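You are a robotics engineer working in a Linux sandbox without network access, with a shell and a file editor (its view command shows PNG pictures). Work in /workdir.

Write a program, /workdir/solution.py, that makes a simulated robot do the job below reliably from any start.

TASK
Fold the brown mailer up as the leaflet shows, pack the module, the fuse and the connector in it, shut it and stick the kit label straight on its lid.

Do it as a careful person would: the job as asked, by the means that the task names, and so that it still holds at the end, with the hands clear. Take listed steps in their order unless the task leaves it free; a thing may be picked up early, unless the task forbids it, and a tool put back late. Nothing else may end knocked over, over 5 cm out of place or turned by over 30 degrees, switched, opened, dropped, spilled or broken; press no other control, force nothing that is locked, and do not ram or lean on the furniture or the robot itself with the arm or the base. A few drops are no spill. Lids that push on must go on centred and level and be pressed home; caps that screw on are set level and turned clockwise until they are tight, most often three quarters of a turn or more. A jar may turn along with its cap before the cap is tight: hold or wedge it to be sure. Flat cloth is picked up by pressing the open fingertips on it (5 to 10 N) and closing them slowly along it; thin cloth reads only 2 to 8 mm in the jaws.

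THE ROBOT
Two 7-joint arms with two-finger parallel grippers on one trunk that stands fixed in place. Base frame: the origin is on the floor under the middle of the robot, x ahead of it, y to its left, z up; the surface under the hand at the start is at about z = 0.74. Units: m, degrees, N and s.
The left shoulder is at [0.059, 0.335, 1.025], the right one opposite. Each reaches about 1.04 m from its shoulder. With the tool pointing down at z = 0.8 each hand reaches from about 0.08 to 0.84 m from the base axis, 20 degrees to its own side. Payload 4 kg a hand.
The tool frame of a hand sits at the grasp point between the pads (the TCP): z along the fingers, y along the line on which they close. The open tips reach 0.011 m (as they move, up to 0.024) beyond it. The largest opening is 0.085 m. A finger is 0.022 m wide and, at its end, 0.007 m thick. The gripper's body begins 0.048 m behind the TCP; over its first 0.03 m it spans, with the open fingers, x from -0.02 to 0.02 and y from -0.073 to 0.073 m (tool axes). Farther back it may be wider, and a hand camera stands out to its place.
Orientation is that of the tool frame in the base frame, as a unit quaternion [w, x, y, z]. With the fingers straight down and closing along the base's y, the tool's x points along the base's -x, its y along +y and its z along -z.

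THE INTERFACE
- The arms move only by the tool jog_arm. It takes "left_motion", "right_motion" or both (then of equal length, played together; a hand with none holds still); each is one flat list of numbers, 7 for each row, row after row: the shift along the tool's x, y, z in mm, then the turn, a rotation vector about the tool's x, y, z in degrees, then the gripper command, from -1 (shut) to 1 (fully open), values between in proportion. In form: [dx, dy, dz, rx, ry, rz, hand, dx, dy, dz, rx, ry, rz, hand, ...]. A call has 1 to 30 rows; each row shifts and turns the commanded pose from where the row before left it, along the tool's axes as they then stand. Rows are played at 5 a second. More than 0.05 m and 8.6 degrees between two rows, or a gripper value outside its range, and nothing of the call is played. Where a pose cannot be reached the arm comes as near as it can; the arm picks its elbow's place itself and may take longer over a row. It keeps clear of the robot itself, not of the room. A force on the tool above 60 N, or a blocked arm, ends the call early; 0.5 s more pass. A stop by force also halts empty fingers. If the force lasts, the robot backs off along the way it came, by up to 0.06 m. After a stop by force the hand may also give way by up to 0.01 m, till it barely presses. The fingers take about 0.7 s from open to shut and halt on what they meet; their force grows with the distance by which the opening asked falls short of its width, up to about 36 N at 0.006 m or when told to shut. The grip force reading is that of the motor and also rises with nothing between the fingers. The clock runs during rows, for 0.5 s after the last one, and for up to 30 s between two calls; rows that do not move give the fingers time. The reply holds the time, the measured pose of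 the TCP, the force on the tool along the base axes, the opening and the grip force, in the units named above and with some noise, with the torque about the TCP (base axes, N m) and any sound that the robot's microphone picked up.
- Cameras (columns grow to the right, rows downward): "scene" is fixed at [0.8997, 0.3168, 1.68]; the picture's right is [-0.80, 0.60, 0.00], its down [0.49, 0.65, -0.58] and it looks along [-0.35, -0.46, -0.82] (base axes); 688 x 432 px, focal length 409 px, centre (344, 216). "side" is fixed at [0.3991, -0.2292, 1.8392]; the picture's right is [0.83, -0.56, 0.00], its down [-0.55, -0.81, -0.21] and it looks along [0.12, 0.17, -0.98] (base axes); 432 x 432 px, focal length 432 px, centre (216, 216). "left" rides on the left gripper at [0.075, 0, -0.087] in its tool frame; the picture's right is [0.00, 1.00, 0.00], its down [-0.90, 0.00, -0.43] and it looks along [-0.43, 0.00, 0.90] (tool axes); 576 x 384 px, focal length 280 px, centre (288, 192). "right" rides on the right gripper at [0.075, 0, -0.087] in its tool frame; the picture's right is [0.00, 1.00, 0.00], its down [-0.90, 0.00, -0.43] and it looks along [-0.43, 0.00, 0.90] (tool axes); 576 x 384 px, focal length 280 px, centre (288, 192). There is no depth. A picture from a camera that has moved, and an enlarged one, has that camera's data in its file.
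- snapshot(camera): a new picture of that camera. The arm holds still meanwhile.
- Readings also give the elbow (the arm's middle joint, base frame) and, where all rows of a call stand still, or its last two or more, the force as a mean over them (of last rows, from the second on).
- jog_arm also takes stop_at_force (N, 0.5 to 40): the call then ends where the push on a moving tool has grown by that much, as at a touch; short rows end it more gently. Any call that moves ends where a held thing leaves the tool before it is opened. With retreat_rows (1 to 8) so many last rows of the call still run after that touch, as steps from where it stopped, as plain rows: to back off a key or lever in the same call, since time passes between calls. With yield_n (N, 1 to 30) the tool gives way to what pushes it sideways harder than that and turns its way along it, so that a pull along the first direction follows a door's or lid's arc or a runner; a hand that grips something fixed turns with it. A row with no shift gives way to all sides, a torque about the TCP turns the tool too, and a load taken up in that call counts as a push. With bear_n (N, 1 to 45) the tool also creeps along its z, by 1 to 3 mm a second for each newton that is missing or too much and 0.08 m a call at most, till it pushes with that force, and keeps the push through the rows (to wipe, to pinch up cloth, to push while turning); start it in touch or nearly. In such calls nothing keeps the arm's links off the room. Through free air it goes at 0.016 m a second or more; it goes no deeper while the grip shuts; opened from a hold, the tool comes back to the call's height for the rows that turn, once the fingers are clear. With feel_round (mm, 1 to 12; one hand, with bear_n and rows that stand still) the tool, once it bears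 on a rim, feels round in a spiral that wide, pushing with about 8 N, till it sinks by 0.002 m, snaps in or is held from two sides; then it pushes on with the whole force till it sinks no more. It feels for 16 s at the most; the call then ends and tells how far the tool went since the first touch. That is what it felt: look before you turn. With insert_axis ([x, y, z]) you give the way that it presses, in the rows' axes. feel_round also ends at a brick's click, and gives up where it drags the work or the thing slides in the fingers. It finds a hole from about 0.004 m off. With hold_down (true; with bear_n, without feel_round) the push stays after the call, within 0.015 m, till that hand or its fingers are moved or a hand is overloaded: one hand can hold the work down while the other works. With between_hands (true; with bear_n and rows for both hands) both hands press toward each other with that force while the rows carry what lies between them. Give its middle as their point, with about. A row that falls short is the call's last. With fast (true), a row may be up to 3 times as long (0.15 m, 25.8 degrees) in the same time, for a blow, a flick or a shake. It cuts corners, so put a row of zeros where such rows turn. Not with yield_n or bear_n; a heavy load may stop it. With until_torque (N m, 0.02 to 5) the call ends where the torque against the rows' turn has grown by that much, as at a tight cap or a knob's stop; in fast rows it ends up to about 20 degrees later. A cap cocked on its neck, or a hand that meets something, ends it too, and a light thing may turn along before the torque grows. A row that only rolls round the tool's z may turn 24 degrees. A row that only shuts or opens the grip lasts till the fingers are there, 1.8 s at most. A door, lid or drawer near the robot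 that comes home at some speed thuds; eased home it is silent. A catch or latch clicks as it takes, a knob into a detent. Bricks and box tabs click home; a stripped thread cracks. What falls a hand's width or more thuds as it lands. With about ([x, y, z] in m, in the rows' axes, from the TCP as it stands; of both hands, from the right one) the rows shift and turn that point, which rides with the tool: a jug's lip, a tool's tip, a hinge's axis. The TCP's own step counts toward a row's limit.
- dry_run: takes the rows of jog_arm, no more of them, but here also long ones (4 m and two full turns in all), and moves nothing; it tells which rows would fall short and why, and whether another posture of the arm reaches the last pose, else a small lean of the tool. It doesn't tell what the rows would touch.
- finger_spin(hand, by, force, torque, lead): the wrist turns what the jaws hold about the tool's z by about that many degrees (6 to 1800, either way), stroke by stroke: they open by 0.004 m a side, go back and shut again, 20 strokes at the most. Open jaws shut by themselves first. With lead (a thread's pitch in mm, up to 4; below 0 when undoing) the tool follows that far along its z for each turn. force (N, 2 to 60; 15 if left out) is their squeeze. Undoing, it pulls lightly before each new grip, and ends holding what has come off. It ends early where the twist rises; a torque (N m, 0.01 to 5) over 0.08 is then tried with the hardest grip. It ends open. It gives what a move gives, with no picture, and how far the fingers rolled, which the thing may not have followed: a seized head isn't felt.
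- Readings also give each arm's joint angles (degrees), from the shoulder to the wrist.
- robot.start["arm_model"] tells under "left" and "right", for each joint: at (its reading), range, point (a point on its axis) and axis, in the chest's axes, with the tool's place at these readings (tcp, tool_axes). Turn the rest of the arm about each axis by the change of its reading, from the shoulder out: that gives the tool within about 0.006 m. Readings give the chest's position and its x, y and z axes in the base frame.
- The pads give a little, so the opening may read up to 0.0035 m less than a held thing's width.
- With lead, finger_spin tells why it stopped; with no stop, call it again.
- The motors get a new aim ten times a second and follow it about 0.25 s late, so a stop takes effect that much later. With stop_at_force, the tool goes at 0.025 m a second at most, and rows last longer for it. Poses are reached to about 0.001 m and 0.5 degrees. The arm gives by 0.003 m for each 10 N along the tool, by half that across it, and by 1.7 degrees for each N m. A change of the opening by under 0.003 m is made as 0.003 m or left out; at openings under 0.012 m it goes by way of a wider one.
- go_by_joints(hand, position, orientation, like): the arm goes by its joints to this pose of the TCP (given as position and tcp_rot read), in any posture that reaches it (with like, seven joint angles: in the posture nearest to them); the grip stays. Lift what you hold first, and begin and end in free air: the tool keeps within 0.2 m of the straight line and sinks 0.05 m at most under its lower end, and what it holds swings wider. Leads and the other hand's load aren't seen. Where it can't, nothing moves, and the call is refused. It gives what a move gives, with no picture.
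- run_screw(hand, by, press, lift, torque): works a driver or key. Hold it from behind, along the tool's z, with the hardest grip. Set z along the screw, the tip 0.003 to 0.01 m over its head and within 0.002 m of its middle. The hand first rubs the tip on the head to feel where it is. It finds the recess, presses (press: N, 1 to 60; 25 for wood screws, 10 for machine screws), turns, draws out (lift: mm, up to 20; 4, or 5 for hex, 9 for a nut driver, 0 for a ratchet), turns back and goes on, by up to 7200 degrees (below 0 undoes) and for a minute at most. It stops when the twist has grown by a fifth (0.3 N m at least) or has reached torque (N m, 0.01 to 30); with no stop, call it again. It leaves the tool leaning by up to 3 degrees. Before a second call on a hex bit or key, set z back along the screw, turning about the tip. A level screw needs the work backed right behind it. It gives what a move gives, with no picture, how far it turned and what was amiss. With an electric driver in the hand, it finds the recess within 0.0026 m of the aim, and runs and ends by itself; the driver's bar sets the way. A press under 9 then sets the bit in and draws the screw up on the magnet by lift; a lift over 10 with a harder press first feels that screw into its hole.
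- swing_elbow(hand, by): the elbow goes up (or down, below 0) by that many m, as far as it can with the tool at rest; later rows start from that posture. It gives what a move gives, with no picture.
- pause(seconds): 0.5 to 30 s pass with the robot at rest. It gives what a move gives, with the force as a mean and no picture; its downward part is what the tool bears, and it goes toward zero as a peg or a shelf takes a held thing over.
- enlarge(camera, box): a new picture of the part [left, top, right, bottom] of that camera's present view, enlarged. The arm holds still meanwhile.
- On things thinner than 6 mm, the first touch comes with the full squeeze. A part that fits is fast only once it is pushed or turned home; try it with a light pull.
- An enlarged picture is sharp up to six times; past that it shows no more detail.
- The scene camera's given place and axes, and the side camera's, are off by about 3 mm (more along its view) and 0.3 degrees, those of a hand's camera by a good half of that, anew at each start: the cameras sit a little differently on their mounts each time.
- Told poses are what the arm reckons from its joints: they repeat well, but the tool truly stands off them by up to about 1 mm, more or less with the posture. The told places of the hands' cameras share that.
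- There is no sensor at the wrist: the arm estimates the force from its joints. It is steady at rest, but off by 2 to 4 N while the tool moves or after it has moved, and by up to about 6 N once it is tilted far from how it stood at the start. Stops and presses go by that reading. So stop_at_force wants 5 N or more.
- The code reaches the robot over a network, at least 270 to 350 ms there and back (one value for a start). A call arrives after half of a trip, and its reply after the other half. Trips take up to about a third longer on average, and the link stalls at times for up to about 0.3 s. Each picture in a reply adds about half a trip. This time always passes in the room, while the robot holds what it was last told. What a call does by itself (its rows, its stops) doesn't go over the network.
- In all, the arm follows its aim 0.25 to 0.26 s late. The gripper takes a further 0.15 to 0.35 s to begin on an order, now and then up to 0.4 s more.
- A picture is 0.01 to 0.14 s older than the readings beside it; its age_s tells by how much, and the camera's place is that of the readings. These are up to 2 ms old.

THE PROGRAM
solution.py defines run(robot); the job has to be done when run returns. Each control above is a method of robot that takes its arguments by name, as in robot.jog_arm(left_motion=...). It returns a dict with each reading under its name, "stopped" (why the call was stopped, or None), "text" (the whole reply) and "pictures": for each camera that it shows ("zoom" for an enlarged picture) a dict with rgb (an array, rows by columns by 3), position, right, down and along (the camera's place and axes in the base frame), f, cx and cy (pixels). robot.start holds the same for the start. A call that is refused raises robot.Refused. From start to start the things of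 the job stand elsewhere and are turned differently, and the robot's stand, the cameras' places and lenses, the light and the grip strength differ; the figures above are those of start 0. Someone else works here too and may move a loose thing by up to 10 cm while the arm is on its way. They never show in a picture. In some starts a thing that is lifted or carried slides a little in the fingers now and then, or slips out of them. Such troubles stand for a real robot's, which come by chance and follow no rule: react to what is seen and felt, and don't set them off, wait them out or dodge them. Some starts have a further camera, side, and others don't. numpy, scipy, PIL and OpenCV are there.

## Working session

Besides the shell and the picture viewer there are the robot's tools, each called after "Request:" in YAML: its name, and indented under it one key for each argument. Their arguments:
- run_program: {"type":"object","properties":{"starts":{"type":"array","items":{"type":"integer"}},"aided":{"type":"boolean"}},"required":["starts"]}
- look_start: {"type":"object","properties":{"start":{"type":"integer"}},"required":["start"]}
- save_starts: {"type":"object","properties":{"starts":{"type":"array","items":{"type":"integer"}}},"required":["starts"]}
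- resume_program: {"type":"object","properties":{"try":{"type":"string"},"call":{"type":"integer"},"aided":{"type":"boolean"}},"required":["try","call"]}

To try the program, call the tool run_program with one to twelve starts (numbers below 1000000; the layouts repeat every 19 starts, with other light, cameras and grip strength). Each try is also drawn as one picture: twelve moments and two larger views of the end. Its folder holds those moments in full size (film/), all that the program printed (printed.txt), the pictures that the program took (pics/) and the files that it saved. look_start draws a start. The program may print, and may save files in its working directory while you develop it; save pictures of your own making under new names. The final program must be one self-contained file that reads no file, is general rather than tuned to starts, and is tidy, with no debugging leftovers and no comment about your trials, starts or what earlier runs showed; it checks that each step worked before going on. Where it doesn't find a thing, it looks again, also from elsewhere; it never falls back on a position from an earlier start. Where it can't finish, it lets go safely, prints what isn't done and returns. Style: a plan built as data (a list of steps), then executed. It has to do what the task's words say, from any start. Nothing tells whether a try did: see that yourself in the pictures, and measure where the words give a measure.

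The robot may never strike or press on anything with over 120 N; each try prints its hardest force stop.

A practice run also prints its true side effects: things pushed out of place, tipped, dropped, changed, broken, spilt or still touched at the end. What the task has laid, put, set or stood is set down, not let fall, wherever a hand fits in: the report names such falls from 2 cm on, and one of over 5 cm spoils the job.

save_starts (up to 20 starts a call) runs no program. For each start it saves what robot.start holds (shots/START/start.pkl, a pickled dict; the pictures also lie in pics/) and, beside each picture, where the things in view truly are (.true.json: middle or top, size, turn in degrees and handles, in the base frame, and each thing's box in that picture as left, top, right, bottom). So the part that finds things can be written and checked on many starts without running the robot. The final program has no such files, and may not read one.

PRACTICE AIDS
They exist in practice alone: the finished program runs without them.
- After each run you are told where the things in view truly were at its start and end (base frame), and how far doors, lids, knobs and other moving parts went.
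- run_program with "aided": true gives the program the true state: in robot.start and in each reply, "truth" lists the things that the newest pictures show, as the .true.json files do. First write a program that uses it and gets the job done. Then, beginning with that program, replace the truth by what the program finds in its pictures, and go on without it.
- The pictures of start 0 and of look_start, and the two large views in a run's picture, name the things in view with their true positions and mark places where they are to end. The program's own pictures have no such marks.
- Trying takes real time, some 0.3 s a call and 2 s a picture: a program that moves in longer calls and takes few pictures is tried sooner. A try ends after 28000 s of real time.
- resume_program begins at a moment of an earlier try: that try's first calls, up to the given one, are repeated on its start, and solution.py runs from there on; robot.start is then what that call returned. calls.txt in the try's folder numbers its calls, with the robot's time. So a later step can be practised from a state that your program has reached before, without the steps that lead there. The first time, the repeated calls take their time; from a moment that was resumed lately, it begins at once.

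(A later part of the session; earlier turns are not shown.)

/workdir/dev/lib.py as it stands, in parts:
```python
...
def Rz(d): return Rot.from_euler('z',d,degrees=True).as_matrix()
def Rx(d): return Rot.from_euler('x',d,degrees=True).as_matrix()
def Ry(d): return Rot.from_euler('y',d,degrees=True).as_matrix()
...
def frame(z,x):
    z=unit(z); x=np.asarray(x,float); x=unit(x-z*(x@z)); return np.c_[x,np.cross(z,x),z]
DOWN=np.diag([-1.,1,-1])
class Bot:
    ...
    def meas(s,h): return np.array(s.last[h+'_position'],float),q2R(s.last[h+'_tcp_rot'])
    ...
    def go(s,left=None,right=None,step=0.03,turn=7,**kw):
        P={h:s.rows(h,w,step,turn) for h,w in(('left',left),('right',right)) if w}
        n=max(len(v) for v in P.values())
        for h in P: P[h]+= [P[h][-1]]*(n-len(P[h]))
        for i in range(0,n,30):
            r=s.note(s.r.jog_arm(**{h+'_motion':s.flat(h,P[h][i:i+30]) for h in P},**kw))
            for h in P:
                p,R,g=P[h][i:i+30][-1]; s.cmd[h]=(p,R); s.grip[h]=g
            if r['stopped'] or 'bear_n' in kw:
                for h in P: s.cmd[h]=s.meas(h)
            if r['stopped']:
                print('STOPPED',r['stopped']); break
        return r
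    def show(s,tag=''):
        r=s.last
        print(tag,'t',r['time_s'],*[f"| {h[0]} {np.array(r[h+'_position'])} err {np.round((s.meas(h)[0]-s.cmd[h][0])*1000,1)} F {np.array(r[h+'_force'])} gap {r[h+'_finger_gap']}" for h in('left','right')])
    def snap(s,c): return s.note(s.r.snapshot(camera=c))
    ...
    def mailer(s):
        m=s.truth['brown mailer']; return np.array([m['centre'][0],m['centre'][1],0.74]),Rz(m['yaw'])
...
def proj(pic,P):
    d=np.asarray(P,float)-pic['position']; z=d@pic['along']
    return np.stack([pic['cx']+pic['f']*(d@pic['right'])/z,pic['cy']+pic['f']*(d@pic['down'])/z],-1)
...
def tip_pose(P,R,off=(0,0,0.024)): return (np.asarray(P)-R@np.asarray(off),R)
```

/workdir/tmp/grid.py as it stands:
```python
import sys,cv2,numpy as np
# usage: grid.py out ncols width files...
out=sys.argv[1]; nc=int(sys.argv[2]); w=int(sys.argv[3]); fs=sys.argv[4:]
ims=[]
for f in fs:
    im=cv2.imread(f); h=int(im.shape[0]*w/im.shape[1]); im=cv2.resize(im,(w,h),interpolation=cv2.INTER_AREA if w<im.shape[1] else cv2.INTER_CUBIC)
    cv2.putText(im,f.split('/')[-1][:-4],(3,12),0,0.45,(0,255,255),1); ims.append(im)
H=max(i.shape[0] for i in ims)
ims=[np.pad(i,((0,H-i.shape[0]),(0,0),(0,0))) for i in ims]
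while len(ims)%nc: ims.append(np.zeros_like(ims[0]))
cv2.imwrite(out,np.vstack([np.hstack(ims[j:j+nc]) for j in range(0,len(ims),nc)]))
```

Request:
resume_program:
  try: "runs/004_start4"
  call: 8
  aided: true

```text
start 4: the program ran to its end; ended at 50 s after 22 calls; force stops 0; side effects: bx box is still touched; picture: runs/006_start4/film.png
truly, at the start (base frame, m): brown mailer middle [0.448, 0.055, 0.741], turned -71.0 degrees; module middle [0.611, 0.402, 0.749], turned 122.0 degrees; brown mailer inside top [0.452, 0.056, 0.743], turned -71.0 degrees; fuse middle [0.457, 0.342, 0.75], turned 18.0 degrees; connector middle [0.365, 0.367, 0.751], turned -89.0 degrees; kit label middle [0.461, -0.242, 0.815], turned -92.0 degrees; brown mailer front wall middle [0.368, 0.027, 0.741], turned to 0.0 degrees (shut 90.0, open 0.0); brown mailer right front ear middle [0.406, -0.079, 0.741], turned to -0.0 degrees (shut 90.0, open 0.0); brown mailer right outer wall middle [0.488, -0.058, 0.741], turned to -0.0 degrees (shut 90.0, open 0.0); brown mailer right wall top middle [0.499, -0.089, 0.741], turned to 0.0 degrees (shut 90.0, open 0.0); brown mailer right inner wall middle [0.509, -0.119, 0.741], turned to 0.0 degrees (shut 90.0, open 0.0); brown mailer left front ear middle [0.331, 0.133, 0.741], turned to -0.0 degrees (shut 90.0, open 0.0); brown mailer right back ear middle [0.565, -0.023, 0.741], turned to 0.0 degrees (shut 90.0, open 0.0); brown mailer back wall middle [0.529, 0.084, 0.741], turned to -0.0 degrees (shut 90.0, open 0.0); brown mailer left outer wall middle [0.408, 0.168, 0.741], turned to -0.0 degrees (shut 90.0, open 0.0); label feeder middle [0.509, -0.244, 0.777], turned -92.0 degrees
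truly, at the end (base frame, m): brown mailer middle [0.453, 0.049, 0.741], turned -70.0 degrees; module middle [0.611, 0.402, 0.749], turned 122.0 degrees; brown mailer inside top [0.456, 0.05, 0.743], turned -70.0 degrees; fuse middle [0.457, 0.342, 0.75], turned 18.0 degrees; connector middle [0.365, 0.367, 0.751], turned -89.0 degrees; kit label middle [0.461, -0.242, 0.815], turned -92.0 degrees; brown mailer left outer wall middle [0.412, 0.162, 0.741], turned to 0.0 degrees (shut 90.0, open 0.0); brown mailer front wall middle [0.372, 0.02, 0.742], turned to 0.8 degrees (shut 90.0, open 0.0); brown mailer right front ear middle [0.411, -0.086, 0.742], turned to -0.0 degrees (shut 90.0, open 0.0); brown mailer left wall top middle [0.401, 0.192, 0.742], turned to -0.0 degrees (shut 90.0, open 0.0); brown mailer left front ear middle [0.335, 0.126, 0.742], turned to 0.0 degrees (shut 90.0, open 0.0); brown mailer left back ear middle [0.494, 0.183, 0.742], turned to 0.0 degrees (shut 90.0, open 0.0); brown mailer right outer wall middle [0.493, -0.064, 0.742], turned to 0.2 degrees (shut 90.0, open 0.0); brown mailer back wall middle [0.533, 0.077, 0.742], turned to 0.0 degrees (shut 90.0, open 0.0); brown mailer left inner wall middle [0.39, 0.222, 0.742], turned to -0.0 degrees (shut 90.0, open 0.0); brown mailer right wall top middle [0.504, -0.095, 0.742], turned to -0.0 degrees (shut 90.0, open 0.0)
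truly, parts that move: brown mailer front wall turns from 90 (shut) to 0 (open) degrees: 0 at the start, 0 to 2.3 on the way, 0.8 at the end; brown mailer right front ear turns from 90 (shut) to 0 (open) degrees: -0 at the start, -0 to -0 on the way, -0 at the end; brown mailer right outer wall turns from 90 (shut) to 0 (open) degrees: -0 at the start, -0 to 0.2 on the way, 0.2 at the end; brown mailer right wall top turns from 90 (shut) to 0 (open) degrees: 0 at the start, 0 to 0 on the way, -0 at the end; brown mailer right inner wall turns from 90 (shut) to 0 (open) degrees: 0 at the start, 0 to 0 on the way, 0 at the end; brown mailer left front ear turns from 90 (shut) to 0 (open) degrees: -0 at the start, -0 to -0 on the way, 0 at the end; brown mailer right back ear turns from 90 (shut) to 0 (open) degrees: 0 at the start, 0 to 0 on the way, 0 at the end; brown mailer back wall turns from 90 (shut) to 0 (open) degrees: -0 at the start, -0 to -0 on the way, 0 at the end
[-0. -1.  0.]
[-0.      0.1392 -0.9903]
STOPPED stopped in row 11 (right hand): the force on the tool changed by as much as was asked; the commanded pose now lies on the row's line, as far along as the tool got
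table t 30.7 | l [0.4317 0.1087 0.7631] err [ 0.2 -0.3  0. ] F [-3.9  6.6 24.1] gap 0.0 | r [ 0.3941 -0.0306  0.7567] err [0. 0. 0.] F [-3.  -1.4  2.1] gap 0.085
tip [ 0.055  -0.1222 -0.0001]
up t 32.1 | l [0.4317 0.1086 0.7631] err [ 0.2 -0.4  0. ] F [-3.6  6.2 24. ] gap 0.0 | r [ 0.3948 -0.0303  0.7575] err [0.7 0.3 0.5] F [-3.8 -0.1  3. ] gap 0.085
STOPPED stopped in row 12 (right hand): the force on the tool changed by as much as was asked; the commanded pose now lies on the row's line, as far along as the tool got
edge t 35.4 | l [0.4318 0.1085 0.7631] err [ 0.3 -0.5  0. ] F [-3.5  6.  23.8] gap 0.0 | r [ 0.4018 -0.0281  0.7574] err [0. 0. 0.] F [-3.2  0.8  0.4] gap 0.085
    front [0.1] [([0.452, 0.049, 0.741], -70.0, 0)]
tip [ 0.0553 -0.1141  0.0006]
arc 3 t 38.1 | l [0.4316 0.1085 0.763 ] err [ 0.1 -0.5 -0.1] F [-3.5  6.  23.7] gap 0.0 | r [ 0.402  -0.0279  0.7597] err [-0.3  0.  -0.7] F [-5.2 -0.4 -1.5] gap 0.085
    front [2.3] [([0.452, 0.049, 0.741], -70.0, 0)]
arc 10 t 40.8 | l [0.4318 0.1083 0.763 ] err [ 0.3 -0.7 -0.1] F [-3.7  5.7 23.8] gap 0.0 | r [ 0.4029 -0.0272  0.767 ] err [-0.2  0.4 -0.4] F [-0.9 -0.3  0.1] gap 0.085
    front [0.8] [([0.452, 0.049, 0.741], -70.0, 0)]
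arc 20 t 43.5 | l [0.4318 0.1082 0.763 ] err [ 0.3 -0.8 -0.1] F [-4.2  6.3 25.9] gap 0.0 | r [ 0.4052 -0.0263  0.7771] err [-0.3  0.4  0. ] F [ 0.3 -1.  -0.9] gap 0.085
    front [0.8] [([0.452, 0.049, 0.741], -70.0, 0)]
arc 35 t 46.3 | l [0.4319 0.1081 0.763 ] err [ 0.4 -0.9 -0.1] F [-4.2  6.2 26.2] gap 0.0 | r [ 0.4124 -0.0241  0.7903] err [ 0.4  0.3 -0.1] F [-1.6 -0.6  0.4] gap 0.085
    front [0.8] [([0.453, 0.049, 0.741], -70.0, 0)]
arc 50 t 49.0 | l [0.4319 0.108  0.763 ] err [ 0.4 -1.  -0.1] F [-4.1  6.  25.9] gap 0.0 | r [ 0.4218 -0.0213  0.8011] err [ 0.2 -0.4 -0.3] F [-2.9 -1.2 -0.2] gap 0.085
    front [0.8] [([0.453, 0.049, 0.741], -70.0, 0)]
```

```bash
cd /workdir; cat runs/006_start4/calls.txt | tail -22 | head -8; cat > solution.py <<'EOF'
import sys; sys.path.insert(0,'/workdir/dev')
from lib import *
def run(robot):
    b=Bot(robot); O,M=np.array([0.452,0.049,0.74]),Rz(-70)
    W=lambda x,y,z:O+M@np.array([x,y,z])/1000
    def look(tag,P=None,c='side'):
        b.show(tag); r=b.snap(c); print('    front',[t['now'] for t in r['truth'] if t['name'].endswith('front wall')],[(t['centre'],t['yaw'],t['tilt']) for t in r['truth'] if t['name']=='brown mailer'])
    R0=frame([0,0,-1],M@[1,0,0]); print(R0[:,1]@M)
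    b.go(right=[(b.cmd['right'][0]+[0,0,0.05],None)])
    RR=M@Rx(8)@M.T@R0; print(RR[:,2]@M)
    off=(0,0.0425,0.011)
    b.go(right=[tip_pose(W(55,-122,40),RR,off)+(1,5),tip_pose(W(55,-122,6),RR,off)])
    b.go(right=[tip_pose(W(55,-120,0.3),RR,off)+(1,3),tip_pose(W(55,-111,0.3),RR,off)+(1,6)]); look('edge')
    p=b.cmd['right'][0]
    L=0.0575
    for a0,a1 in ((0,3),(3,10),(10,20),(20,35),(35,50)):
        b.go(right=[(p+M@[0,L*(1-np.cos(np.radians(a))),L*np.sin(np.radians(a))],RR) for a in np.linspace(a0,a1,6)[1:]]); look(f'arc {a1}')
        b.snap('right')
EOF
```

```text
9 25.4 s jog_arm
10 27.6 s jog_arm
11 30.7 s jog_arm
12 32.1 s jog_arm
13 35.4 s jog_arm
14 35.7 s snapshot
15 36.1 s enlarge
16 38.1 s jog_arm
```

Request:
resume_program:
  try: "runs/004_start4"
  call: 8
  aided: true

```text
start 4: the program ran to its end; ended at 44 s after 19 calls; force stops 0; side effects: bx box is still touched; picture: runs/007_start4/film.png
truly, at the start (base frame, m): brown mailer middle [0.448, 0.055, 0.741], turned -71.0 degrees; module middle [0.611, 0.402, 0.749], turned 122.0 degrees; brown mailer inside top [0.452, 0.056, 0.743], turned -71.0 degrees; fuse middle [0.457, 0.342, 0.75], turned 18.0 degrees; connector middle [0.365, 0.367, 0.751], turned -89.0 degrees; kit label middle [0.461, -0.242, 0.815], turned -92.0 degrees; brown mailer front wall middle [0.368, 0.027, 0.741], turned to 0.0 degrees (shut 90.0, open 0.0); brown mailer right front ear middle [0.406, -0.079, 0.741], turned to -0.0 degrees (shut 90.0, open 0.0); brown mailer right outer wall middle [0.488, -0.058, 0.741], turned to -0.0 degrees (shut 90.0, open 0.0); brown mailer right wall top middle [0.499, -0.089, 0.741], turned to 0.0 degrees (shut 90.0, open 0.0); brown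 mailer right inner wall middle [0.509, -0.119, 0.741], turned to 0.0 degrees (shut 90.0, open 0.0); brown mailer left front ear middle [0.331, 0.133, 0.741], turned to -0.0 degrees (shut 90.0, open 0.0); brown mailer right back ear middle [0.565, -0.023, 0.741], turned to 0.0 degrees (shut 90.0, open 0.0); brown mailer back wall middle [0.529, 0.084, 0.741], turned to -0.0 degrees (shut 90.0, open 0.0); brown mailer left outer wall middle [0.408, 0.168, 0.741], turned to -0.0 degrees (shut 90.0, open 0.0); label feeder middle [0.509, -0.244, 0.777], turned -92.0 degrees
truly, at the end (base frame, m): brown mailer middle [0.453, 0.049, 0.741], turned -70.0 degrees; module middle [0.611, 0.402, 0.749], turned 122.0 degrees; brown mailer inside top [0.457, 0.05, 0.743], turned -70.0 degrees; fuse middle [0.457, 0.342, 0.75], turned 18.0 degrees; connector middle [0.365, 0.367, 0.751], turned -89.0 degrees; kit label middle [0.461, -0.242, 0.815], turned -92.0 degrees; brown mailer left outer wall middle [0.412, 0.161, 0.742], turned to 0.0 degrees (shut 90.0, open 0.0); brown mailer front wall middle [0.373, 0.019, 0.742], turned to 0.3 degrees (shut 90.0, open 0.0); brown mailer right front ear middle [0.413, -0.086, 0.742], turned to -0.0 degrees (shut 90.0, open 0.0); brown mailer left wall top middle [0.401, 0.192, 0.742], turned to -0.0 degrees (shut 90.0, open 0.0); brown mailer left front ear middle [0.336, 0.125, 0.742], turned to 0.0 degrees (shut 90.0, open 0.0); brown mailer left back ear middle [0.494, 0.183, 0.742], turned to 0.0 degrees (shut 90.0, open 0.0); brown mailer right outer wall middle [0.494, -0.064, 0.742], turned to 0.1 degrees (shut 90.0, open 0.0); brown mailer back wall middle [0.534, 0.078, 0.742], turned to 0.0 degrees (shut 90.0, open 0.0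); brown mailer left inner wall middle [0.39, 0.222, 0.742], turned to -0.0 degrees (shut 90.0, open 0.0); brown mailer right wall top middle [0.505, -0.094, 0.742], turned to -0.0 degrees (shut 90.0, open 0.0)
truly, parts that move: brown mailer front wall turns from 90 (shut) to 0 (open) degrees: 0 at the start, 0 to 1.8 on the way, 0.3 at the end; brown mailer right front ear turns from 90 (shut) to 0 (open) degrees: -0 at the start, -0 to -0 on the way, -0 at the end; brown mailer right outer wall turns from 90 (shut) to 0 (open) degrees: -0 at the start, -0 to 0.2 on the way, 0.1 at the end; brown mailer right wall top turns from 90 (shut) to 0 (open) degrees: 0 at the start, 0 to 0 on the way, -0 at the end; brown mailer right inner wall turns from 90 (shut) to 0 (open) degrees: 0 at the start, 0 to 0 on the way, 0 at the end; brown mailer left front ear turns from 90 (shut) to 0 (open) degrees: -0 at the start, -0 to -0 on the way, 0 at the end; brown mailer right back ear turns from 90 (shut) to 0 (open) degrees: 0 at the start, 0 to 0 on the way, 0 at the end; brown mailer back wall turns from 90 (shut) to 0 (open) degrees: -0 at the start, -0 to -0 on the way, 0 at the end
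[-0. -1.  0.]
[-0.      0.1392 -0.9903]
edge t 30.2 | l [0.4319 0.1085 0.7631] err [ 0.4 -0.5  0. ] F [-3.2  6.  24. ] gap 0.0 | r [ 0.4027 -0.0282  0.7567] err [-1.9 -1.4 -0.4] F [-8.1 -3.   1.2] gap 0.085
    front [0.0] [([0.452, 0.049, 0.741], -70.0, 0)]
arc 3 t 32.5 | l [0.4321 0.1085 0.763 ] err [ 0.6 -0.5 -0.1] F [-3.5  5.7 23.6] gap 0.0 | r [ 0.4035 -0.0287  0.7586] err [-1.2 -2.  -1.5] F [-5.9 -2.1 -1. ] gap 0.085
    front [1.8] [([0.453, 0.049, 0.741], -70.0, 0)]
arc 10 t 35.2 | l [0.4323 0.1084 0.763 ] err [ 0.8 -0.6 -0.1] F [-4.2  6.3 26.1] gap 0.0 | r [ 0.4061 -0.0262  0.7667] err [ 0.7  0.3 -0.4] F [-1.  -0.5 -1.3] gap 0.085
    front [0.3] [([0.453, 0.049, 0.741], -70.0, 0)]
arc 20 t 38.0 | l [0.4323 0.1083 0.763 ] err [ 0.8 -0.7 -0.1] F [-4.2  6.1 26. ] gap 0.0 | r [ 0.4083 -0.0252  0.7762] err [ 0.4  0.4 -0.6] F [-1.5 -1.4 -1.1] gap 0.085
    front [0.3] [([0.453, 0.049, 0.741], -70.0, 0)]
arc 35 t 40.7 | l [0.4324 0.1081 0.763 ] err [ 0.9 -0.9 -0.1] F [-4.   6.  25.9] gap 0.0 | r [ 0.4151 -0.0232  0.7898] err [ 0.7  0.  -0.3] F [-1.3 -2.6  0.8] gap 0.085
    front [0.3] [([0.453, 0.049, 0.741], -70.0, 0)]
arc 50 t 43.4 | l [0.4324 0.108  0.763 ] err [ 0.9 -1.  -0.1] F [-4.1  5.8 25.8] gap 0.0 | r [ 0.4243 -0.0199  0.8018] err [ 0.4 -0.1  0.6] F [ 0.  -1.3 -0.2] gap 0.085
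    front [0.3] [([0.453, 0.049, 0.741], -70.0, 0)]
```

```bash
cd /workdir; cat > solution.py <<'EOF'
import sys; sys.path.insert(0,'/workdir/dev')
from lib import *
def run(robot):
    b=Bot(robot)
    P=np.array([0.50,-0.45,0.74])
    b.go(right=[(P+[0,0,0.28],Rz(-30)@DOWN),(P+[0,0,0.1],Rz(-30)@DOWN)])
    def touch(R,off,g,tag):
        b.go(right=[tip_pose(P+[0,0,0.025],R,off)+(g,4),tip_pose(P+[0,0,0.008],R,off)])
        b.go(right=[tip_pose(P+[0,0,-0.01],R,off)],stop_at_force=7,step=0.002)
        p=b.cmd['right'][0]
        b.go(right=[(p-[0,0,0.001],R,g,2),(None,None,g,2)])
        p,Rm=b.meas('right'); print(tag,'tip z',round((p+Rm@off)[2]*1000-740,2),'F',b.last['right_force'],'gap',b.last['right_finger_gap'],'zerr',round((p[2]-b.cmd['right'][0][2])*1000,1))
        b.go(right=[tip_pose(P+[0,0,0.025],R,off)])
    import builtins; pr=builtins.print
    builtins.print=lambda *a,**k: None if a and a[0]=='STOPPED' else pr(*a,**k)
    for a in (0,5,10,20,30,45,55):
        touch(DOWN@Rx(a),np.array([0,0.0425,0.011]),1,f'open rx {a}')
    print(b.meas('right')[1])
    for a in (45,30,20,10,0):
        touch(DOWN@Rx(a),np.array([0,0,0.024]),-1,f'shut rx {a}')
    for a in (10,20,30,45):
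        touch(Rz(-90)@DOWN@Ry(a),np.array([-0.011,0,0.024]),-1,f'shut ry {a}')
    for g in (-0.5,0,0.5):
        touch(Rz(-90)@DOWN,np.array([0,0,0.024]),g,f'g {g}')
EOF
```

```text
(no output)
```

Request:
run_program:
  starts: [4]

```text
start 4: the program crashed; ended at 53 s after 29 calls; force stops 0; side effects: none; picture: runs/008_start4/film.png
truly, at the start (base frame, m): brown mailer middle [0.448, 0.055, 0.741], turned -71.0 degrees; module middle [0.611, 0.402, 0.749], turned 122.0 degrees; brown mailer inside top [0.452, 0.056, 0.743], turned -71.0 degrees; fuse middle [0.457, 0.342, 0.75], turned 18.0 degrees; connector middle [0.365, 0.367, 0.751], turned -89.0 degrees; kit label middle [0.461, -0.242, 0.815], turned -92.0 degrees; brown mailer front wall middle [0.368, 0.027, 0.741], turned to 0.0 degrees (shut 90.0, open 0.0); brown mailer right front ear middle [0.406, -0.079, 0.741], turned to -0.0 degrees (shut 90.0, open 0.0); brown mailer right outer wall middle [0.488, -0.058, 0.741], turned to -0.0 degrees (shut 90.0, open 0.0); brown mailer right wall top middle [0.499, -0.089, 0.741], turned to 0.0 degrees (shut 90.0, open 0.0); brown mailer right inner wall middle [0.509, -0.119, 0.741], turned to 0.0 degrees (shut 90.0, open 0.0); brown mailer left front ear middle [0.331, 0.133, 0.741], turned to -0.0 degrees (shut 90.0, open 0.0); brown mailer right back ear middle [0.565, -0.023, 0.741], turned to 0.0 degrees (shut 90.0, open 0.0); brown mailer back wall middle [0.529, 0.084, 0.741], turned to -0.0 degrees (shut 90.0, open 0.0); brown mailer left outer wall middle [0.408, 0.168, 0.741], turned to -0.0 degrees (shut 90.0, open 0.0); label feeder middle [0.509, -0.244, 0.777], turned -92.0 degrees
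truly, at the end (base frame, m): brown mailer middle [0.448, 0.055, 0.741], turned -71.0 degrees; module middle [0.611, 0.402, 0.749], turned 122.0 degrees; brown mailer inside top [0.452, 0.056, 0.743], turned -71.0 degrees; fuse middle [0.457, 0.342, 0.75], turned 18.0 degrees; connector middle [0.365, 0.367, 0.751], turned -89.0 degrees; kit label middle [0.461, -0.242, 0.815], turned -92.0 degrees; green plug middle [0.406, -0.638, 0.746], turned -90.0 degrees; green lead middle [0.549, -0.66, 0.743]; label feeder middle [0.509, -0.244, 0.777], turned -92.0 degrees; green plug middle [0.406, -0.682, 0.746], turned -90.0 degrees; white plug middle [0.418, -0.723, 0.746], turned -90.0 degrees; brown mailer right inner wall middle [0.509, -0.119, 0.741], turned to 0.0 degrees (shut 90.0, open 0.0); brown mailer right wall top middle [0.499, -0.089, 0.741], turned to 0.0 degrees (shut 90.0, open 0.0); brown mailer left lid wing middle [0.575, 0.207, 0.741], turned to 0.0 degrees (shut 90.0, open 0.0); brown mailer right front ear middle [0.406, -0.079, 0.741], turned to -0.0 degrees (shut 90.0, open 0.0); brown mailer left inner wall middle [0.387, 0.229, 0.741], turned to 0.0 degrees (shut 90.0, open 0.0)
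truly, parts that move: brown mailer front wall turns from 90 (shut) to 0 (open) degrees: 0 at the start, 0 to 0 on the way, 0 at the end; brown mailer right front ear turns from 90 (shut) to 0 (open) degrees: -0 at the start, -0 to -0 on the way, -0 at the end; brown mailer right outer wall turns from 90 (shut) to 0 (open) degrees: -0 at the start, -0 to -0 on the way, -0 at the end; brown mailer right wall top turns from 90 (shut) to 0 (open) degrees: 0 at the start, 0 to 0 on the way, 0 at the end; brown mailer right inner wall turns from 90 (shut) to 0 (open) degrees: 0 at the start, 0 to 0 on the way, 0 at the end; brown mailer left front ear turns from 90 (shut) to 0 (open) degrees: -0 at the start, -0 to -0 on the way, -0 at the end; brown mailer right back ear turns from 90 (shut) to 0 (open) degrees: 0 at the start, 0 to 0 on the way, 0 at the end; brown mailer back wall turns from 90 (shut) to 0 (open) degrees: -0 at the start, -0 to -0 on the way, -0 at the end
open rx 0 tip z -0.6 F [-0.6, -0.8, 4.2] gap 0.085 zerr 0.9
open rx 5 tip z -0.29 F [-0.5, 0.5, 3.0] gap 0.085 zerr 1.0
open rx 10 tip z 0.2 F [-2.8, -1.0, 4.7] gap 0.085 zerr 0.9
open rx 20 tip z 0.5 F [-1.3, 0.8, 3.9] gap 0.0854 zerr 1.1
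open rx 30 tip z -1.98 F [0.3, 0.2, 4.5] gap 0.0866 zerr 0.7
open rx 45 tip z -0.54 F [0.6, -1.4, 5.3] gap 0.0866 zerr -0.2
open rx 55 tip z 1.34 F [-2.3, -1.1, 6.5] gap 0.0862 zerr 0.0
Traceback (most recent call last):
  File "solution.py", line 18, in run
    print(b.meas('right')[1])
    ~~~~~^^^^^^^^^^^^^^^^^^^^
  File "solution.py", line 15, in <lambda>
    builtins.print=lambda *a,**k: None if a and a[0]=='STOPPED' else pr(*a,**k)
                                                ^^^^^^^^^^^^^^^
ValueError: The truth value of an array with more than one element is ambiguous. Use a.any() or a.all()
```

```bash
cd /workdir; cat >> dev/lib.py <<'EOF'
def loadpic(f):
    import cv2
    p={k:(np.array(v) if isinstance(v,list) else v) for k,v in json.load(open(f[:-4]+'.json')).items()}; p['rgb']=cv2.imread(f)[:,:,::-1].copy(); return p
def backproj(pic,uv,z):
    uv=np.asarray(uv,float); d=pic['along']+((uv[...,0:1]-pic['cx'])*pic['right']+(uv[...,1:2]-pic['cy'])*pic['down'])/pic['f']
    return pic['position']+d*((z-pic['position'][2])/d[...,2:3])
EOF
sed -i "s/print('STOPPED',r\['stopped'\]); break/\n                if 'as much as was asked' not in r['stopped']: print('STOPPED',r['stopped'])\n                break/" dev/lib.py
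python3 - <<'EOF'
import sys; sys.path.insert(0,'/workdir/dev')
from lib import *
import cv2
p=loadpic('/workdir/runs/003_start4/pics/002_right.png')
print(backproj(p,[[191,0],[576,96]],0.74))
# rectified view in the mailer frame
O=np.array([0.448,0.055,0.743]); M=Rz(-71)
k=3
xs=np.arange(-230*k,230*k)/k; ys=np.arange(290*k,-130*k,-1)/k
X,Y=np.meshgrid(xs,ys); P=O+np.stack([X,Y,0*X],-1)@M.T/1000
out=None
for f in ['002_right','003_zoom','004_zoom','005_zoom','006_zoom','007_zoom']:
    p=loadpic(f'/workdir/runs/003_start4/pics/{f}.png'); uv=proj(p,P).astype(np.float32)-0.5
    im=cv2.remap(p['rgb'],uv[...,0],uv[...,1],cv2.INTER_CUBIC); ok=(uv[...,0]>1)&(uv[...,0]<574)&(uv[...,1]>1)&(uv[...,1]<382)
    out=im if out is None else np.where(ok[...,None],im,out)
out=out[:,:,::-1].copy()
for v in range(-220,300,20):
    c=(0,0,255) if v%100==0 else (255,255,255)
    for w in range(-120,300,20): 
        cv2.circle(out,(int((v+230)*k),int((290-w)*k)),1,c if w%100 else (0,0,255),-1)
    cv2.putText(out,str(v),(int((v+230)*k)-12,12),0,0.4,(0,255,255)); cv2.putText(out,str(v),(0,int((290-v)*k)+4),0,0.4,(0,255,255))
cv2.imwrite('/workdir/tmp/g.png',out)
EOF
```

```text
[[ 0.2913 -0.1275  0.74  ]
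 [ 0.2984  0.3887  0.74  ]]
```

View /workdir/tmp/g.png

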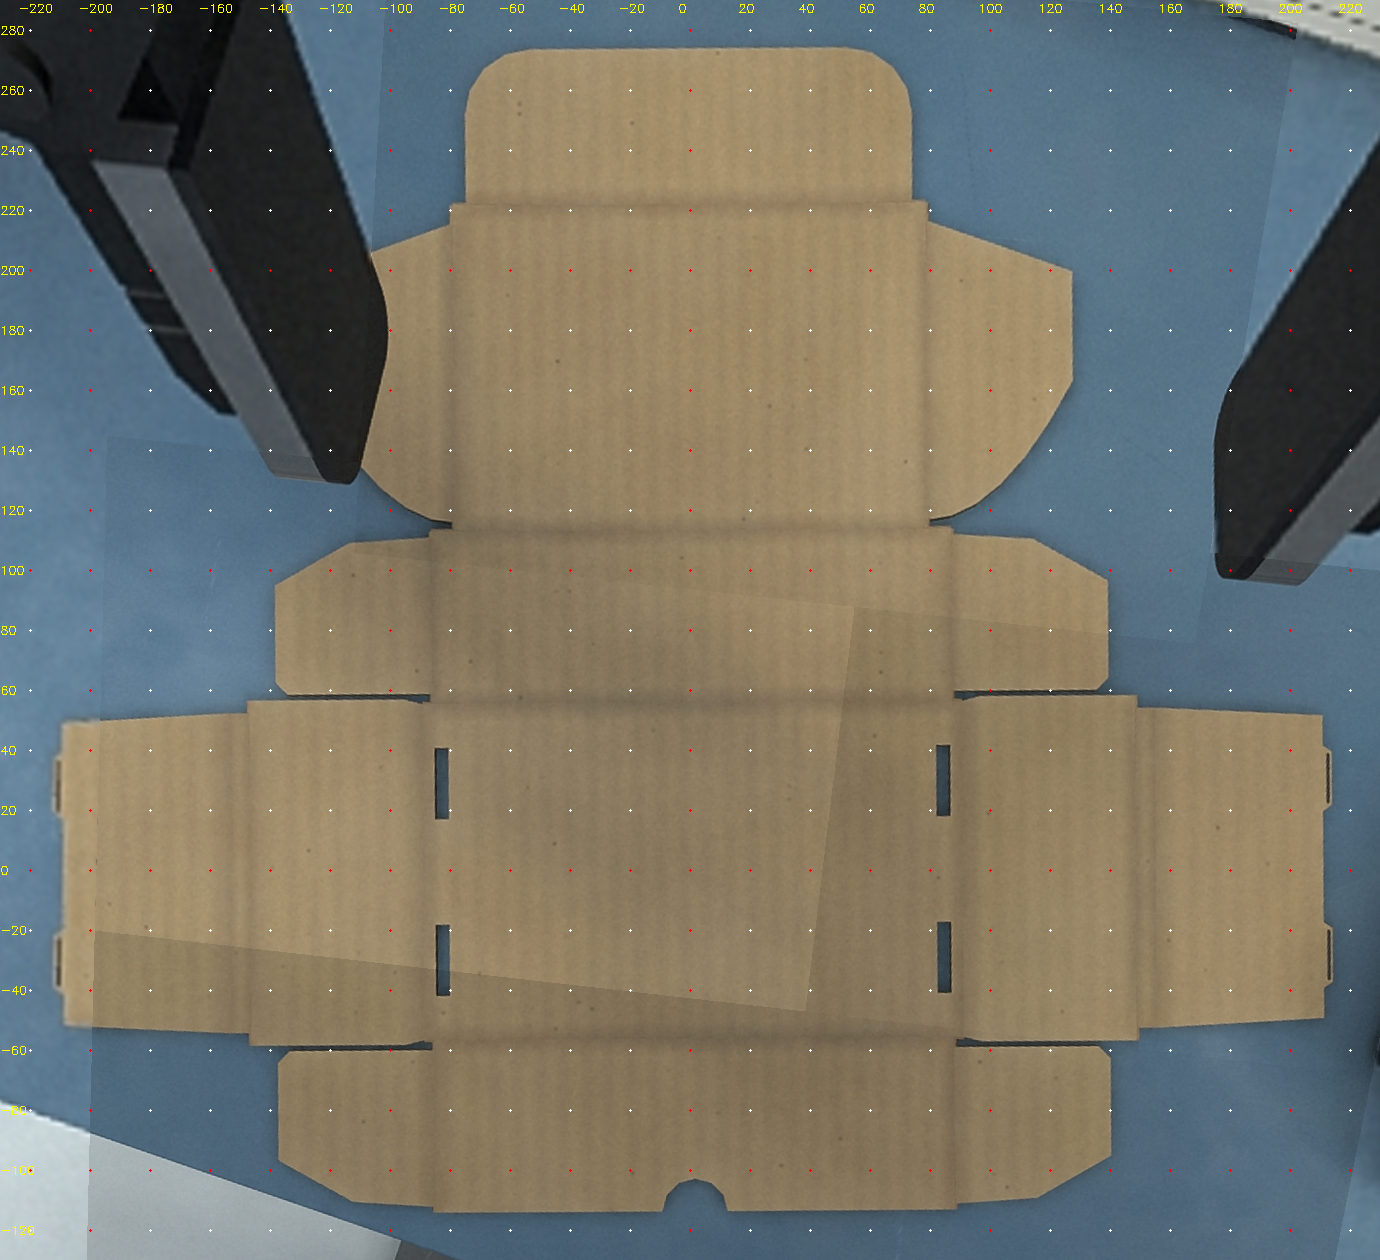

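```bash
cd /workdir; cat > solution.py <<'EOF'
import sys; sys.path.insert(0,'/workdir/dev')
from lib import *
def run(robot):
    b=Bot(robot); O,M=b.mailer()
    W=lambda x,y,z:O+M@np.array([x,y,z])/1000
    def look(tag,P=None,c='side'):
        b.show(tag); r=b.snap(c); print('    front',[t['now'] for t in r['truth'] if t['name'].endswith('front wall')],[(t['centre'],t['yaw'],t['tilt']) for t in r['truth'] if t['name']=='brown mailer'])
    R=M@Rz(90)@DOWN; off=(0,0,0.0105)
    b.go(left=[tip_pose(W(-30,20,100),R,off),tip_pose(W(-30,20,10),R,off)],right=[(np.array([0.45,-0.25,1.0]),DOWN)])
    b.go(left=[tip_pose(W(-30,20,-0.5),R,off)+(1,4)]); look('press')
    O=np.array([0.375,0.05,0.74]); M=Rz(-90); R=M@Rz(90)@DOWN
    b.go(left=[tip_pose(W(-30,20,-0.5),R,off)],step=0.006); look('dragged')
    b.go(left=[tip_pose(W(-30,20,40),R,off)])
    O,M=b.mailer()
    RL=M@Ry(-35)@M.T@frame([0,0,-1],M@[0,-1,0])
    b.go(left=[tip_pose(W(-50,0,40),RL)+(-1,),tip_pose(W(-50,0,10),RL),tip_pose(W(-50,0,-4),RL)+(-1,4)]); look('hold')
    R0=frame([0,0,-1],M@[1,0,0]); off=(0,0.0425,0.011)
    RR=M@Rx(35)@M.T@R0
    b.go(right=[(np.array([0.45,-0.25,1.0]),Rz(-90)@DOWN),(np.array([0.40,-0.2,1.0]),Rz(-180)@DOWN),(np.array([0.35,-0.15,0.95]),R0),tip_pose(W(55,-130,60),RR,off),tip_pose(W(55,-125,-10),RR,off)]); look('under')
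    b.go(right=[tip_pose(W(55,-108,-10),RR,off)+(1,4)]); look('under')
    L=0.0575
    def at(a):
        return tip_pose(W(55,-56.5,1.5)+M@Rx(-a)@np.array([0,-0.051,-0.011]),RR if a<35 else M@Rx(max(0,70-a))@M.T@R0,off)
    a0=0
    for a1 in (2,5,10,20,40,20,0):
        b.go(right=[at(a) for a in np.linspace(a0,a1,5)[1:]]+[(None,None,None,3)]); look(f'arc {a1}'); a0=a1
    b.snap('right')
EOF
```

```text
(no output)
```

Request:
run_program:
  starts: [4]
  aided: true

```text
start 4: the program ran to its end; ended at 48 s after 28 calls; force stops 0; side effects: bx box is still touched; bx box front is still touched; picture: runs/009_start4/film.png
truly, at the start (base frame, m): brown mailer middle [0.448, 0.055, 0.741], turned -71.0 degrees; module middle [0.611, 0.402, 0.749], turned 122.0 degrees; brown mailer inside top [0.452, 0.056, 0.743], turned -71.0 degrees; fuse middle [0.457, 0.342, 0.75], turned 18.0 degrees; connector middle [0.365, 0.367, 0.751], turned -89.0 degrees; kit label middle [0.461, -0.242, 0.815], turned -92.0 degrees; brown mailer front wall middle [0.368, 0.027, 0.741], turned to 0.0 degrees (shut 90.0, open 0.0); brown mailer right front ear middle [0.406, -0.079, 0.741], turned to -0.0 degrees (shut 90.0, open 0.0); brown mailer right outer wall middle [0.488, -0.058, 0.741], turned to -0.0 degrees (shut 90.0, open 0.0); brown mailer right wall top middle [0.499, -0.089, 0.741], turned to 0.0 degrees (shut 90.0, open 0.0); brown mailer right inner wall middle [0.509, -0.119, 0.741], turned to 0.0 degrees (shut 90.0, open 0.0); brown mailer left front ear middle [0.331, 0.133, 0.741], turned to -0.0 degrees (shut 90.0, open 0.0); brown mailer right back ear middle [0.565, -0.023, 0.741], turned to 0.0 degrees (shut 90.0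, open 0.0); brown mailer back wall middle [0.529, 0.084, 0.741], turned to -0.0 degrees (shut 90.0, open 0.0); brown mailer left outer wall middle [0.408, 0.168, 0.741], turned to -0.0 degrees (shut 90.0, open 0.0); label feeder middle [0.509, -0.244, 0.777], turned -92.0 degrees
truly, at the end (base frame, m): brown mailer middle [0.409, 0.049, 0.741], turned -76.0 degrees; module middle [0.611, 0.402, 0.749], turned 122.0 degrees; brown mailer inside top [0.413, 0.05, 0.743], turned -76.0 degrees; fuse middle [0.457, 0.342, 0.75], turned 18.0 degrees; connector middle [0.365, 0.367, 0.751], turned -89.0 degrees; kit label middle [0.461, -0.242, 0.815], turned -92.0 degrees; brown mailer front wall middle [0.327, 0.027, 0.741], turned to -0.0 degrees (shut 90.0, open 0.0); brown mailer left outer wall middle [0.379, 0.165, 0.741], turned to 0.0 degrees (shut 90.0, open 0.0); brown mailer right front ear middle [0.356, -0.081, 0.742], turned to 0.2 degrees (shut 90.0, open 0.0); brown mailer left wall top middle [0.371, 0.196, 0.742], turned to -0.0 degrees (shut 90.0, open 0.0); brown mailer left front ear middle [0.3, 0.136, 0.742], turned to 0.0 degrees (shut 90.0, open 0.0); brown mailer left back ear middle [0.463, 0.178, 0.742], turned to 0.0 degrees (shut 90.0, open 0.0); brown mailer back wall middle [0.492, 0.07, 0.742], turned to 0.0 degrees (shut 90.0, open 0.0); brown mailer right outer wall middle [0.439, -0.068, 0.742], turned to 0.1 degrees (shut 90.0, open 0.0); brown mailer left inner wall middle [0.363, 0.227, 0.742], turned to -0.0 degrees (shut 90.0, open 0.0); brown mailer right wall top middle [0.447, -0.099, 0.742], turned to -0.0 degrees (shut 90.0, open 0.0)
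truly, parts that move: brown mailer front wall turns from 90 (shut) to 0 (open) degrees: 0 at the start, 0 to 0.1 on the way, -0 at the end; brown mailer right front ear turns from 90 (shut) to 0 (open) degrees: -0 at the start, -0 to 0.2 on the way, 0.2 at the end; brown mailer right outer wall turns from 90 (shut) to 0 (open) degrees: -0 at the start, -0 to 0.1 on the way, 0.1 at the end; brown mailer right wall top turns from 90 (shut) to 0 (open) degrees: 0 at the start, 0 to 0 on the way, -0 at the end; brown mailer right inner wall turns from 90 (shut) to 0 (open) degrees: 0 at the start, 0 to 0 on the way, 0 at the end; brown mailer left front ear turns from 90 (shut) to 0 (open) degrees: -0 at the start, -0 to -0 on the way, 0 at the end; brown mailer right back ear turns from 90 (shut) to 0 (open) degrees: 0 at the start, 0 to 0 on the way, 0 at the end; brown mailer back wall turns from 90 (shut) to 0 (open) degrees: -0 at the start, -0 to 0.1 on the way, 0 at the end
0.8  0.7] gap 0.085
    front [0.0] [([0.448, 0.055, 0.741], -71.0, 0)]
dragged t 9.6 | l [0.3974 0.0799 0.7539] err [ 2.4 -0.1  3.9] F [3.1 1.4 8.3] gap 0.0854 | r [ 0.4496 -0.2503  1.0005] err [-0.4 -0.3  0.5] F [-1.4 -0.9  0.1] gap 0.085
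    front [0.1] [([0.408, 0.048, 0.741], -76.0, 0)]
hold t 14.5 | l [0.3928 0.1095 0.7635] err [ 0.2 -0.4  7.8] F [-4.6  1.4 15.5] gap 0.0 | r [ 0.4494 -0.2503  1.0006] err [-0.6 -0.3  0.6] F [-1.3 -1.1 -0.2] gap 0.085
    front [0.1] [([0.408, 0.048, 0.741], -76.0, 0)]
under t 26.5 | l [0.393  0.1093 0.7635] err [ 0.4 -0.6  7.8] F [-4.2  0.8 14.7] gap 0.0 | r [ 0.3246 -0.0298  0.7666] err [-3.1 -1.1  3.2] F [-7.8 -2.2  8.6] gap 0.085
    front [0.1] [([0.408, 0.048, 0.741], -76.0, 0)]
under t 28.6 | l [0.3931 0.1093 0.7635] err [ 0.5 -0.6  7.8] F [-3.8  1.4 14.8] gap 0.0 | r [ 0.3401 -0.0251  0.7672] err [-4.1 -0.5  3.8] F [-7.8 -1.4  9.7] gap 0.0846
    front [-0.0] [([0.409, 0.049, 0.741], -76.0, 0)]
arc 2 t 31.3 | l [0.3931 0.1093 0.7635] err [ 0.5 -0.6  7.8] F [-3.6  1.6 14.3] gap 0.0 | r [ 0.3416 -0.0247  0.768 ] err [-2.7 -0.1  2.3] F [-5.7 -1.9  6.9] gap 0.0846
    front [-0.0] [([0.409, 0.049, 0.741], -76.0, 0)]
arc 5 t 34.0 | l [0.3931 0.1093 0.7635] err [ 0.5 -0.6  7.8] F [-3.8  1.7 14.4] gap 0.0 | r [ 0.3431 -0.0246  0.7703] err [-0.8  0.1  1.9] F [-3.  -1.3  2.7] gap 0.085
    front [0.0] [([0.409, 0.049, 0.741], -76.0, 0)]
arc 10 t 36.6 | l [0.3931 0.1093 0.7635] err [ 0.5 -0.6  7.8] F [-3.8  1.6 14.5] gap 0.0 | r [ 0.3434 -0.0246  0.7743] err [-0.2  0.2  1.4] F [ 0.  -0.4  0.2] gap 0.0854
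    front [0.0] [([0.409, 0.049, 0.741], -76.0, 0)]
arc 20 t 39.3 | l [0.3932 0.1093 0.7635] err [ 0.6 -0.6  7.8] F [-3.9  1.5 14.4] gap 0.0 | r [ 0.3431 -0.0246  0.7824] err [-0.9  0.   0.4] F [-2.1 -0.5 -0.5] gap 0.085
    front [0.0] [([0.409, 0.049, 0.741], -76.0, 0)]
arc 40 t 41.9 | l [0.3932 0.1092 0.7635] err [ 0.6 -0.7  7.8] F [-3.8  1.5 14.5] gap 0.0 | r [ 0.3513 -0.0226  0.7971] err [-0.8  0.   0.5] F [-1.3 -1.3 -0.1] gap 0.085
    front [0.0] [([0.409, 0.049, 0.741], -76.0, 0)]
arc 20 t 44.7 | l [0.3932 0.1092 0.7635] err [ 0.6 -0.7  7.8] F [-3.7  1.4 14.3] gap 0.0 | r [ 0.343  -0.0249  0.7829] err [-1.  -0.3  0.9] F [0.2 0.  1.8] gap 0.085
    front [0.0] [([0.409, 0.049, 0.741], -76.0, 0)]
arc 0 t 47.4 | l [0.3932 0.1092 0.7635] err [ 0.6 -0.7  7.8] F [-3.5  1.5 14.1] gap 0.0 | r [ 0.3413 -0.0251  0.7679] err [-3.4 -0.6  4. ] F [-5.6 -0.5 11.1] gap 0.0846
    front [-0.0] [([0.409, 0.049, 0.741], -76.0, 0)]
```

```bash
cd /workdir; R=runs/009_start4; head -3 $R/printed.txt; cat $R/calls.txt | head -8; ls $R/film; python3 tmp/grid.py tmp/g.png 3 432 $(ls $R/pics/*side.png | sed -n '2,4p')
```

```text
press t 6.1 | l [0.4573 0.0891 0.7541] err [ 0.2 -0.8  4.1] F [-1.9  1.2  8.3] gap 0.0854 | r [ 0.4496 -0.2503  1.0006] err [-0.4 -0.3  0.6] F [-1.6 -0.8  0.7] gap 0.085
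    front [0.0] [([0.448, 0.055, 0.741], -71.0, 0)]
dragged t 9.6 | l [0.3974 0.0799 0.7539] err [ 2.4 -0.1  3.9] F [3.1 1.4 8.3] gap 0.0854 | r [ 0.4496 -0.2503  1.0005] err [-0.4 -0.3  0.5] F [-1.4 -0.9  0.1] gap 0.085
1 4.5 s jog_arm
2 6.1 s jog_arm
3 6.4 s snapshot
4 9.6 s jog_arm
5 9.9 s snapshot
6 11.3 s jog_arm
7 14.5 s jog_arm
8 14.8 s snapshot
00_0s.png
01_6s.png
02_6s.png
03_11s.png
04_22s.png
05_27s.png
06_27s.png
07_34s.png
08_39s.png
09_45s.png
10_45s.png
11_48s.png
```

View /workdir/runs/009_start4/film.png

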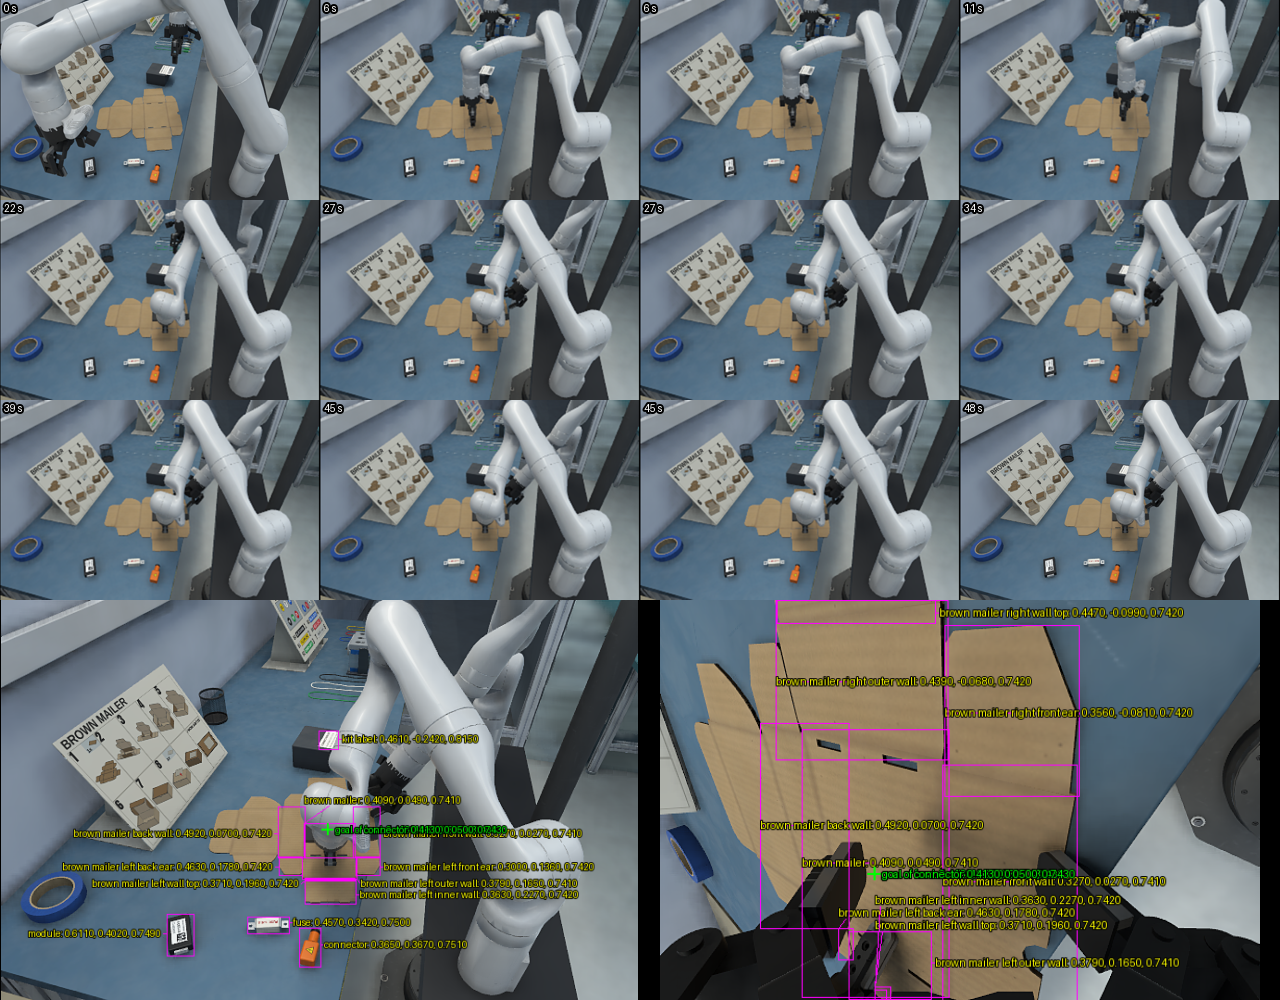

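```bash
cd /workdir; cat > solution.py <<'EOF'
import sys; sys.path.insert(0,'/workdir/dev')
from lib import *
def run(robot):
    b=Bot(robot); O,M=b.mailer()
    W=lambda x,y,z:O+M@np.array([x,y,z])/1000
    def where():
        b.snap('side'); return b.mailer()[0]
    b.go(right=[(np.array([0.45,-0.25,1.0]),DOWN)])
    R0=Rz(90)@DOWN
    def drag(tag,R,off,g,depth,d,step=0.006):
        o=where(); P=o+[0,0.0,0.003]; off=np.array(off); d=np.array(d)
        b.go(left=[tip_pose(P+[0,0,0.04],R,off)+(g,5),tip_pose(P+[0,0,0.008],R,off),tip_pose(P-[0,0,depth],R,off)+(g,4)]); f0=np.array(b.last['left_force'])
        b.go(left=[tip_pose(P-[0,0,depth]+d,R,off)],step=step); f1=np.array(b.last['left_force'])
        b.go(left=[tip_pose(P+[0,0,0.04]+d,R,off)])
        print(tag,'asked',d[:2],'moved',(where()-o)[:2],f0,f1)
    drag('shut light',R0,(0,0,0.024),-1,0.0015,(-0.04,0,0))
    drag('shut heavy',R0,(0,0,0.024),-1,0.007,(0.04,0,0))
    drag('shut slow',R0,(0,0,0.024),-1,0.003,(-0.04,0,0),0.0015)
    drag('shut ry30',R0@Ry(-30),(0.008,0,0.0235),-1,0.003,(0.04,0,0))
    drag('half open',R0,(0,0,0.022),0,0.003,(-0.04,0,0))
    drag('open along x',R0,(0,0,0.0105),1,0.003,(0,0.04,0))
    drag('open light',R0,(0,0,0.0105),1,0.001,(0,-0.04,0))
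    drag('open heavy',R0,(0,0,0.0105),1,0.008,(0.04,0,0))
    drag('open fast',R0,(0,0,0.0105),1,0.003,(-0.04,0,0),0.02)
EOF
```

```text
(no output)
```

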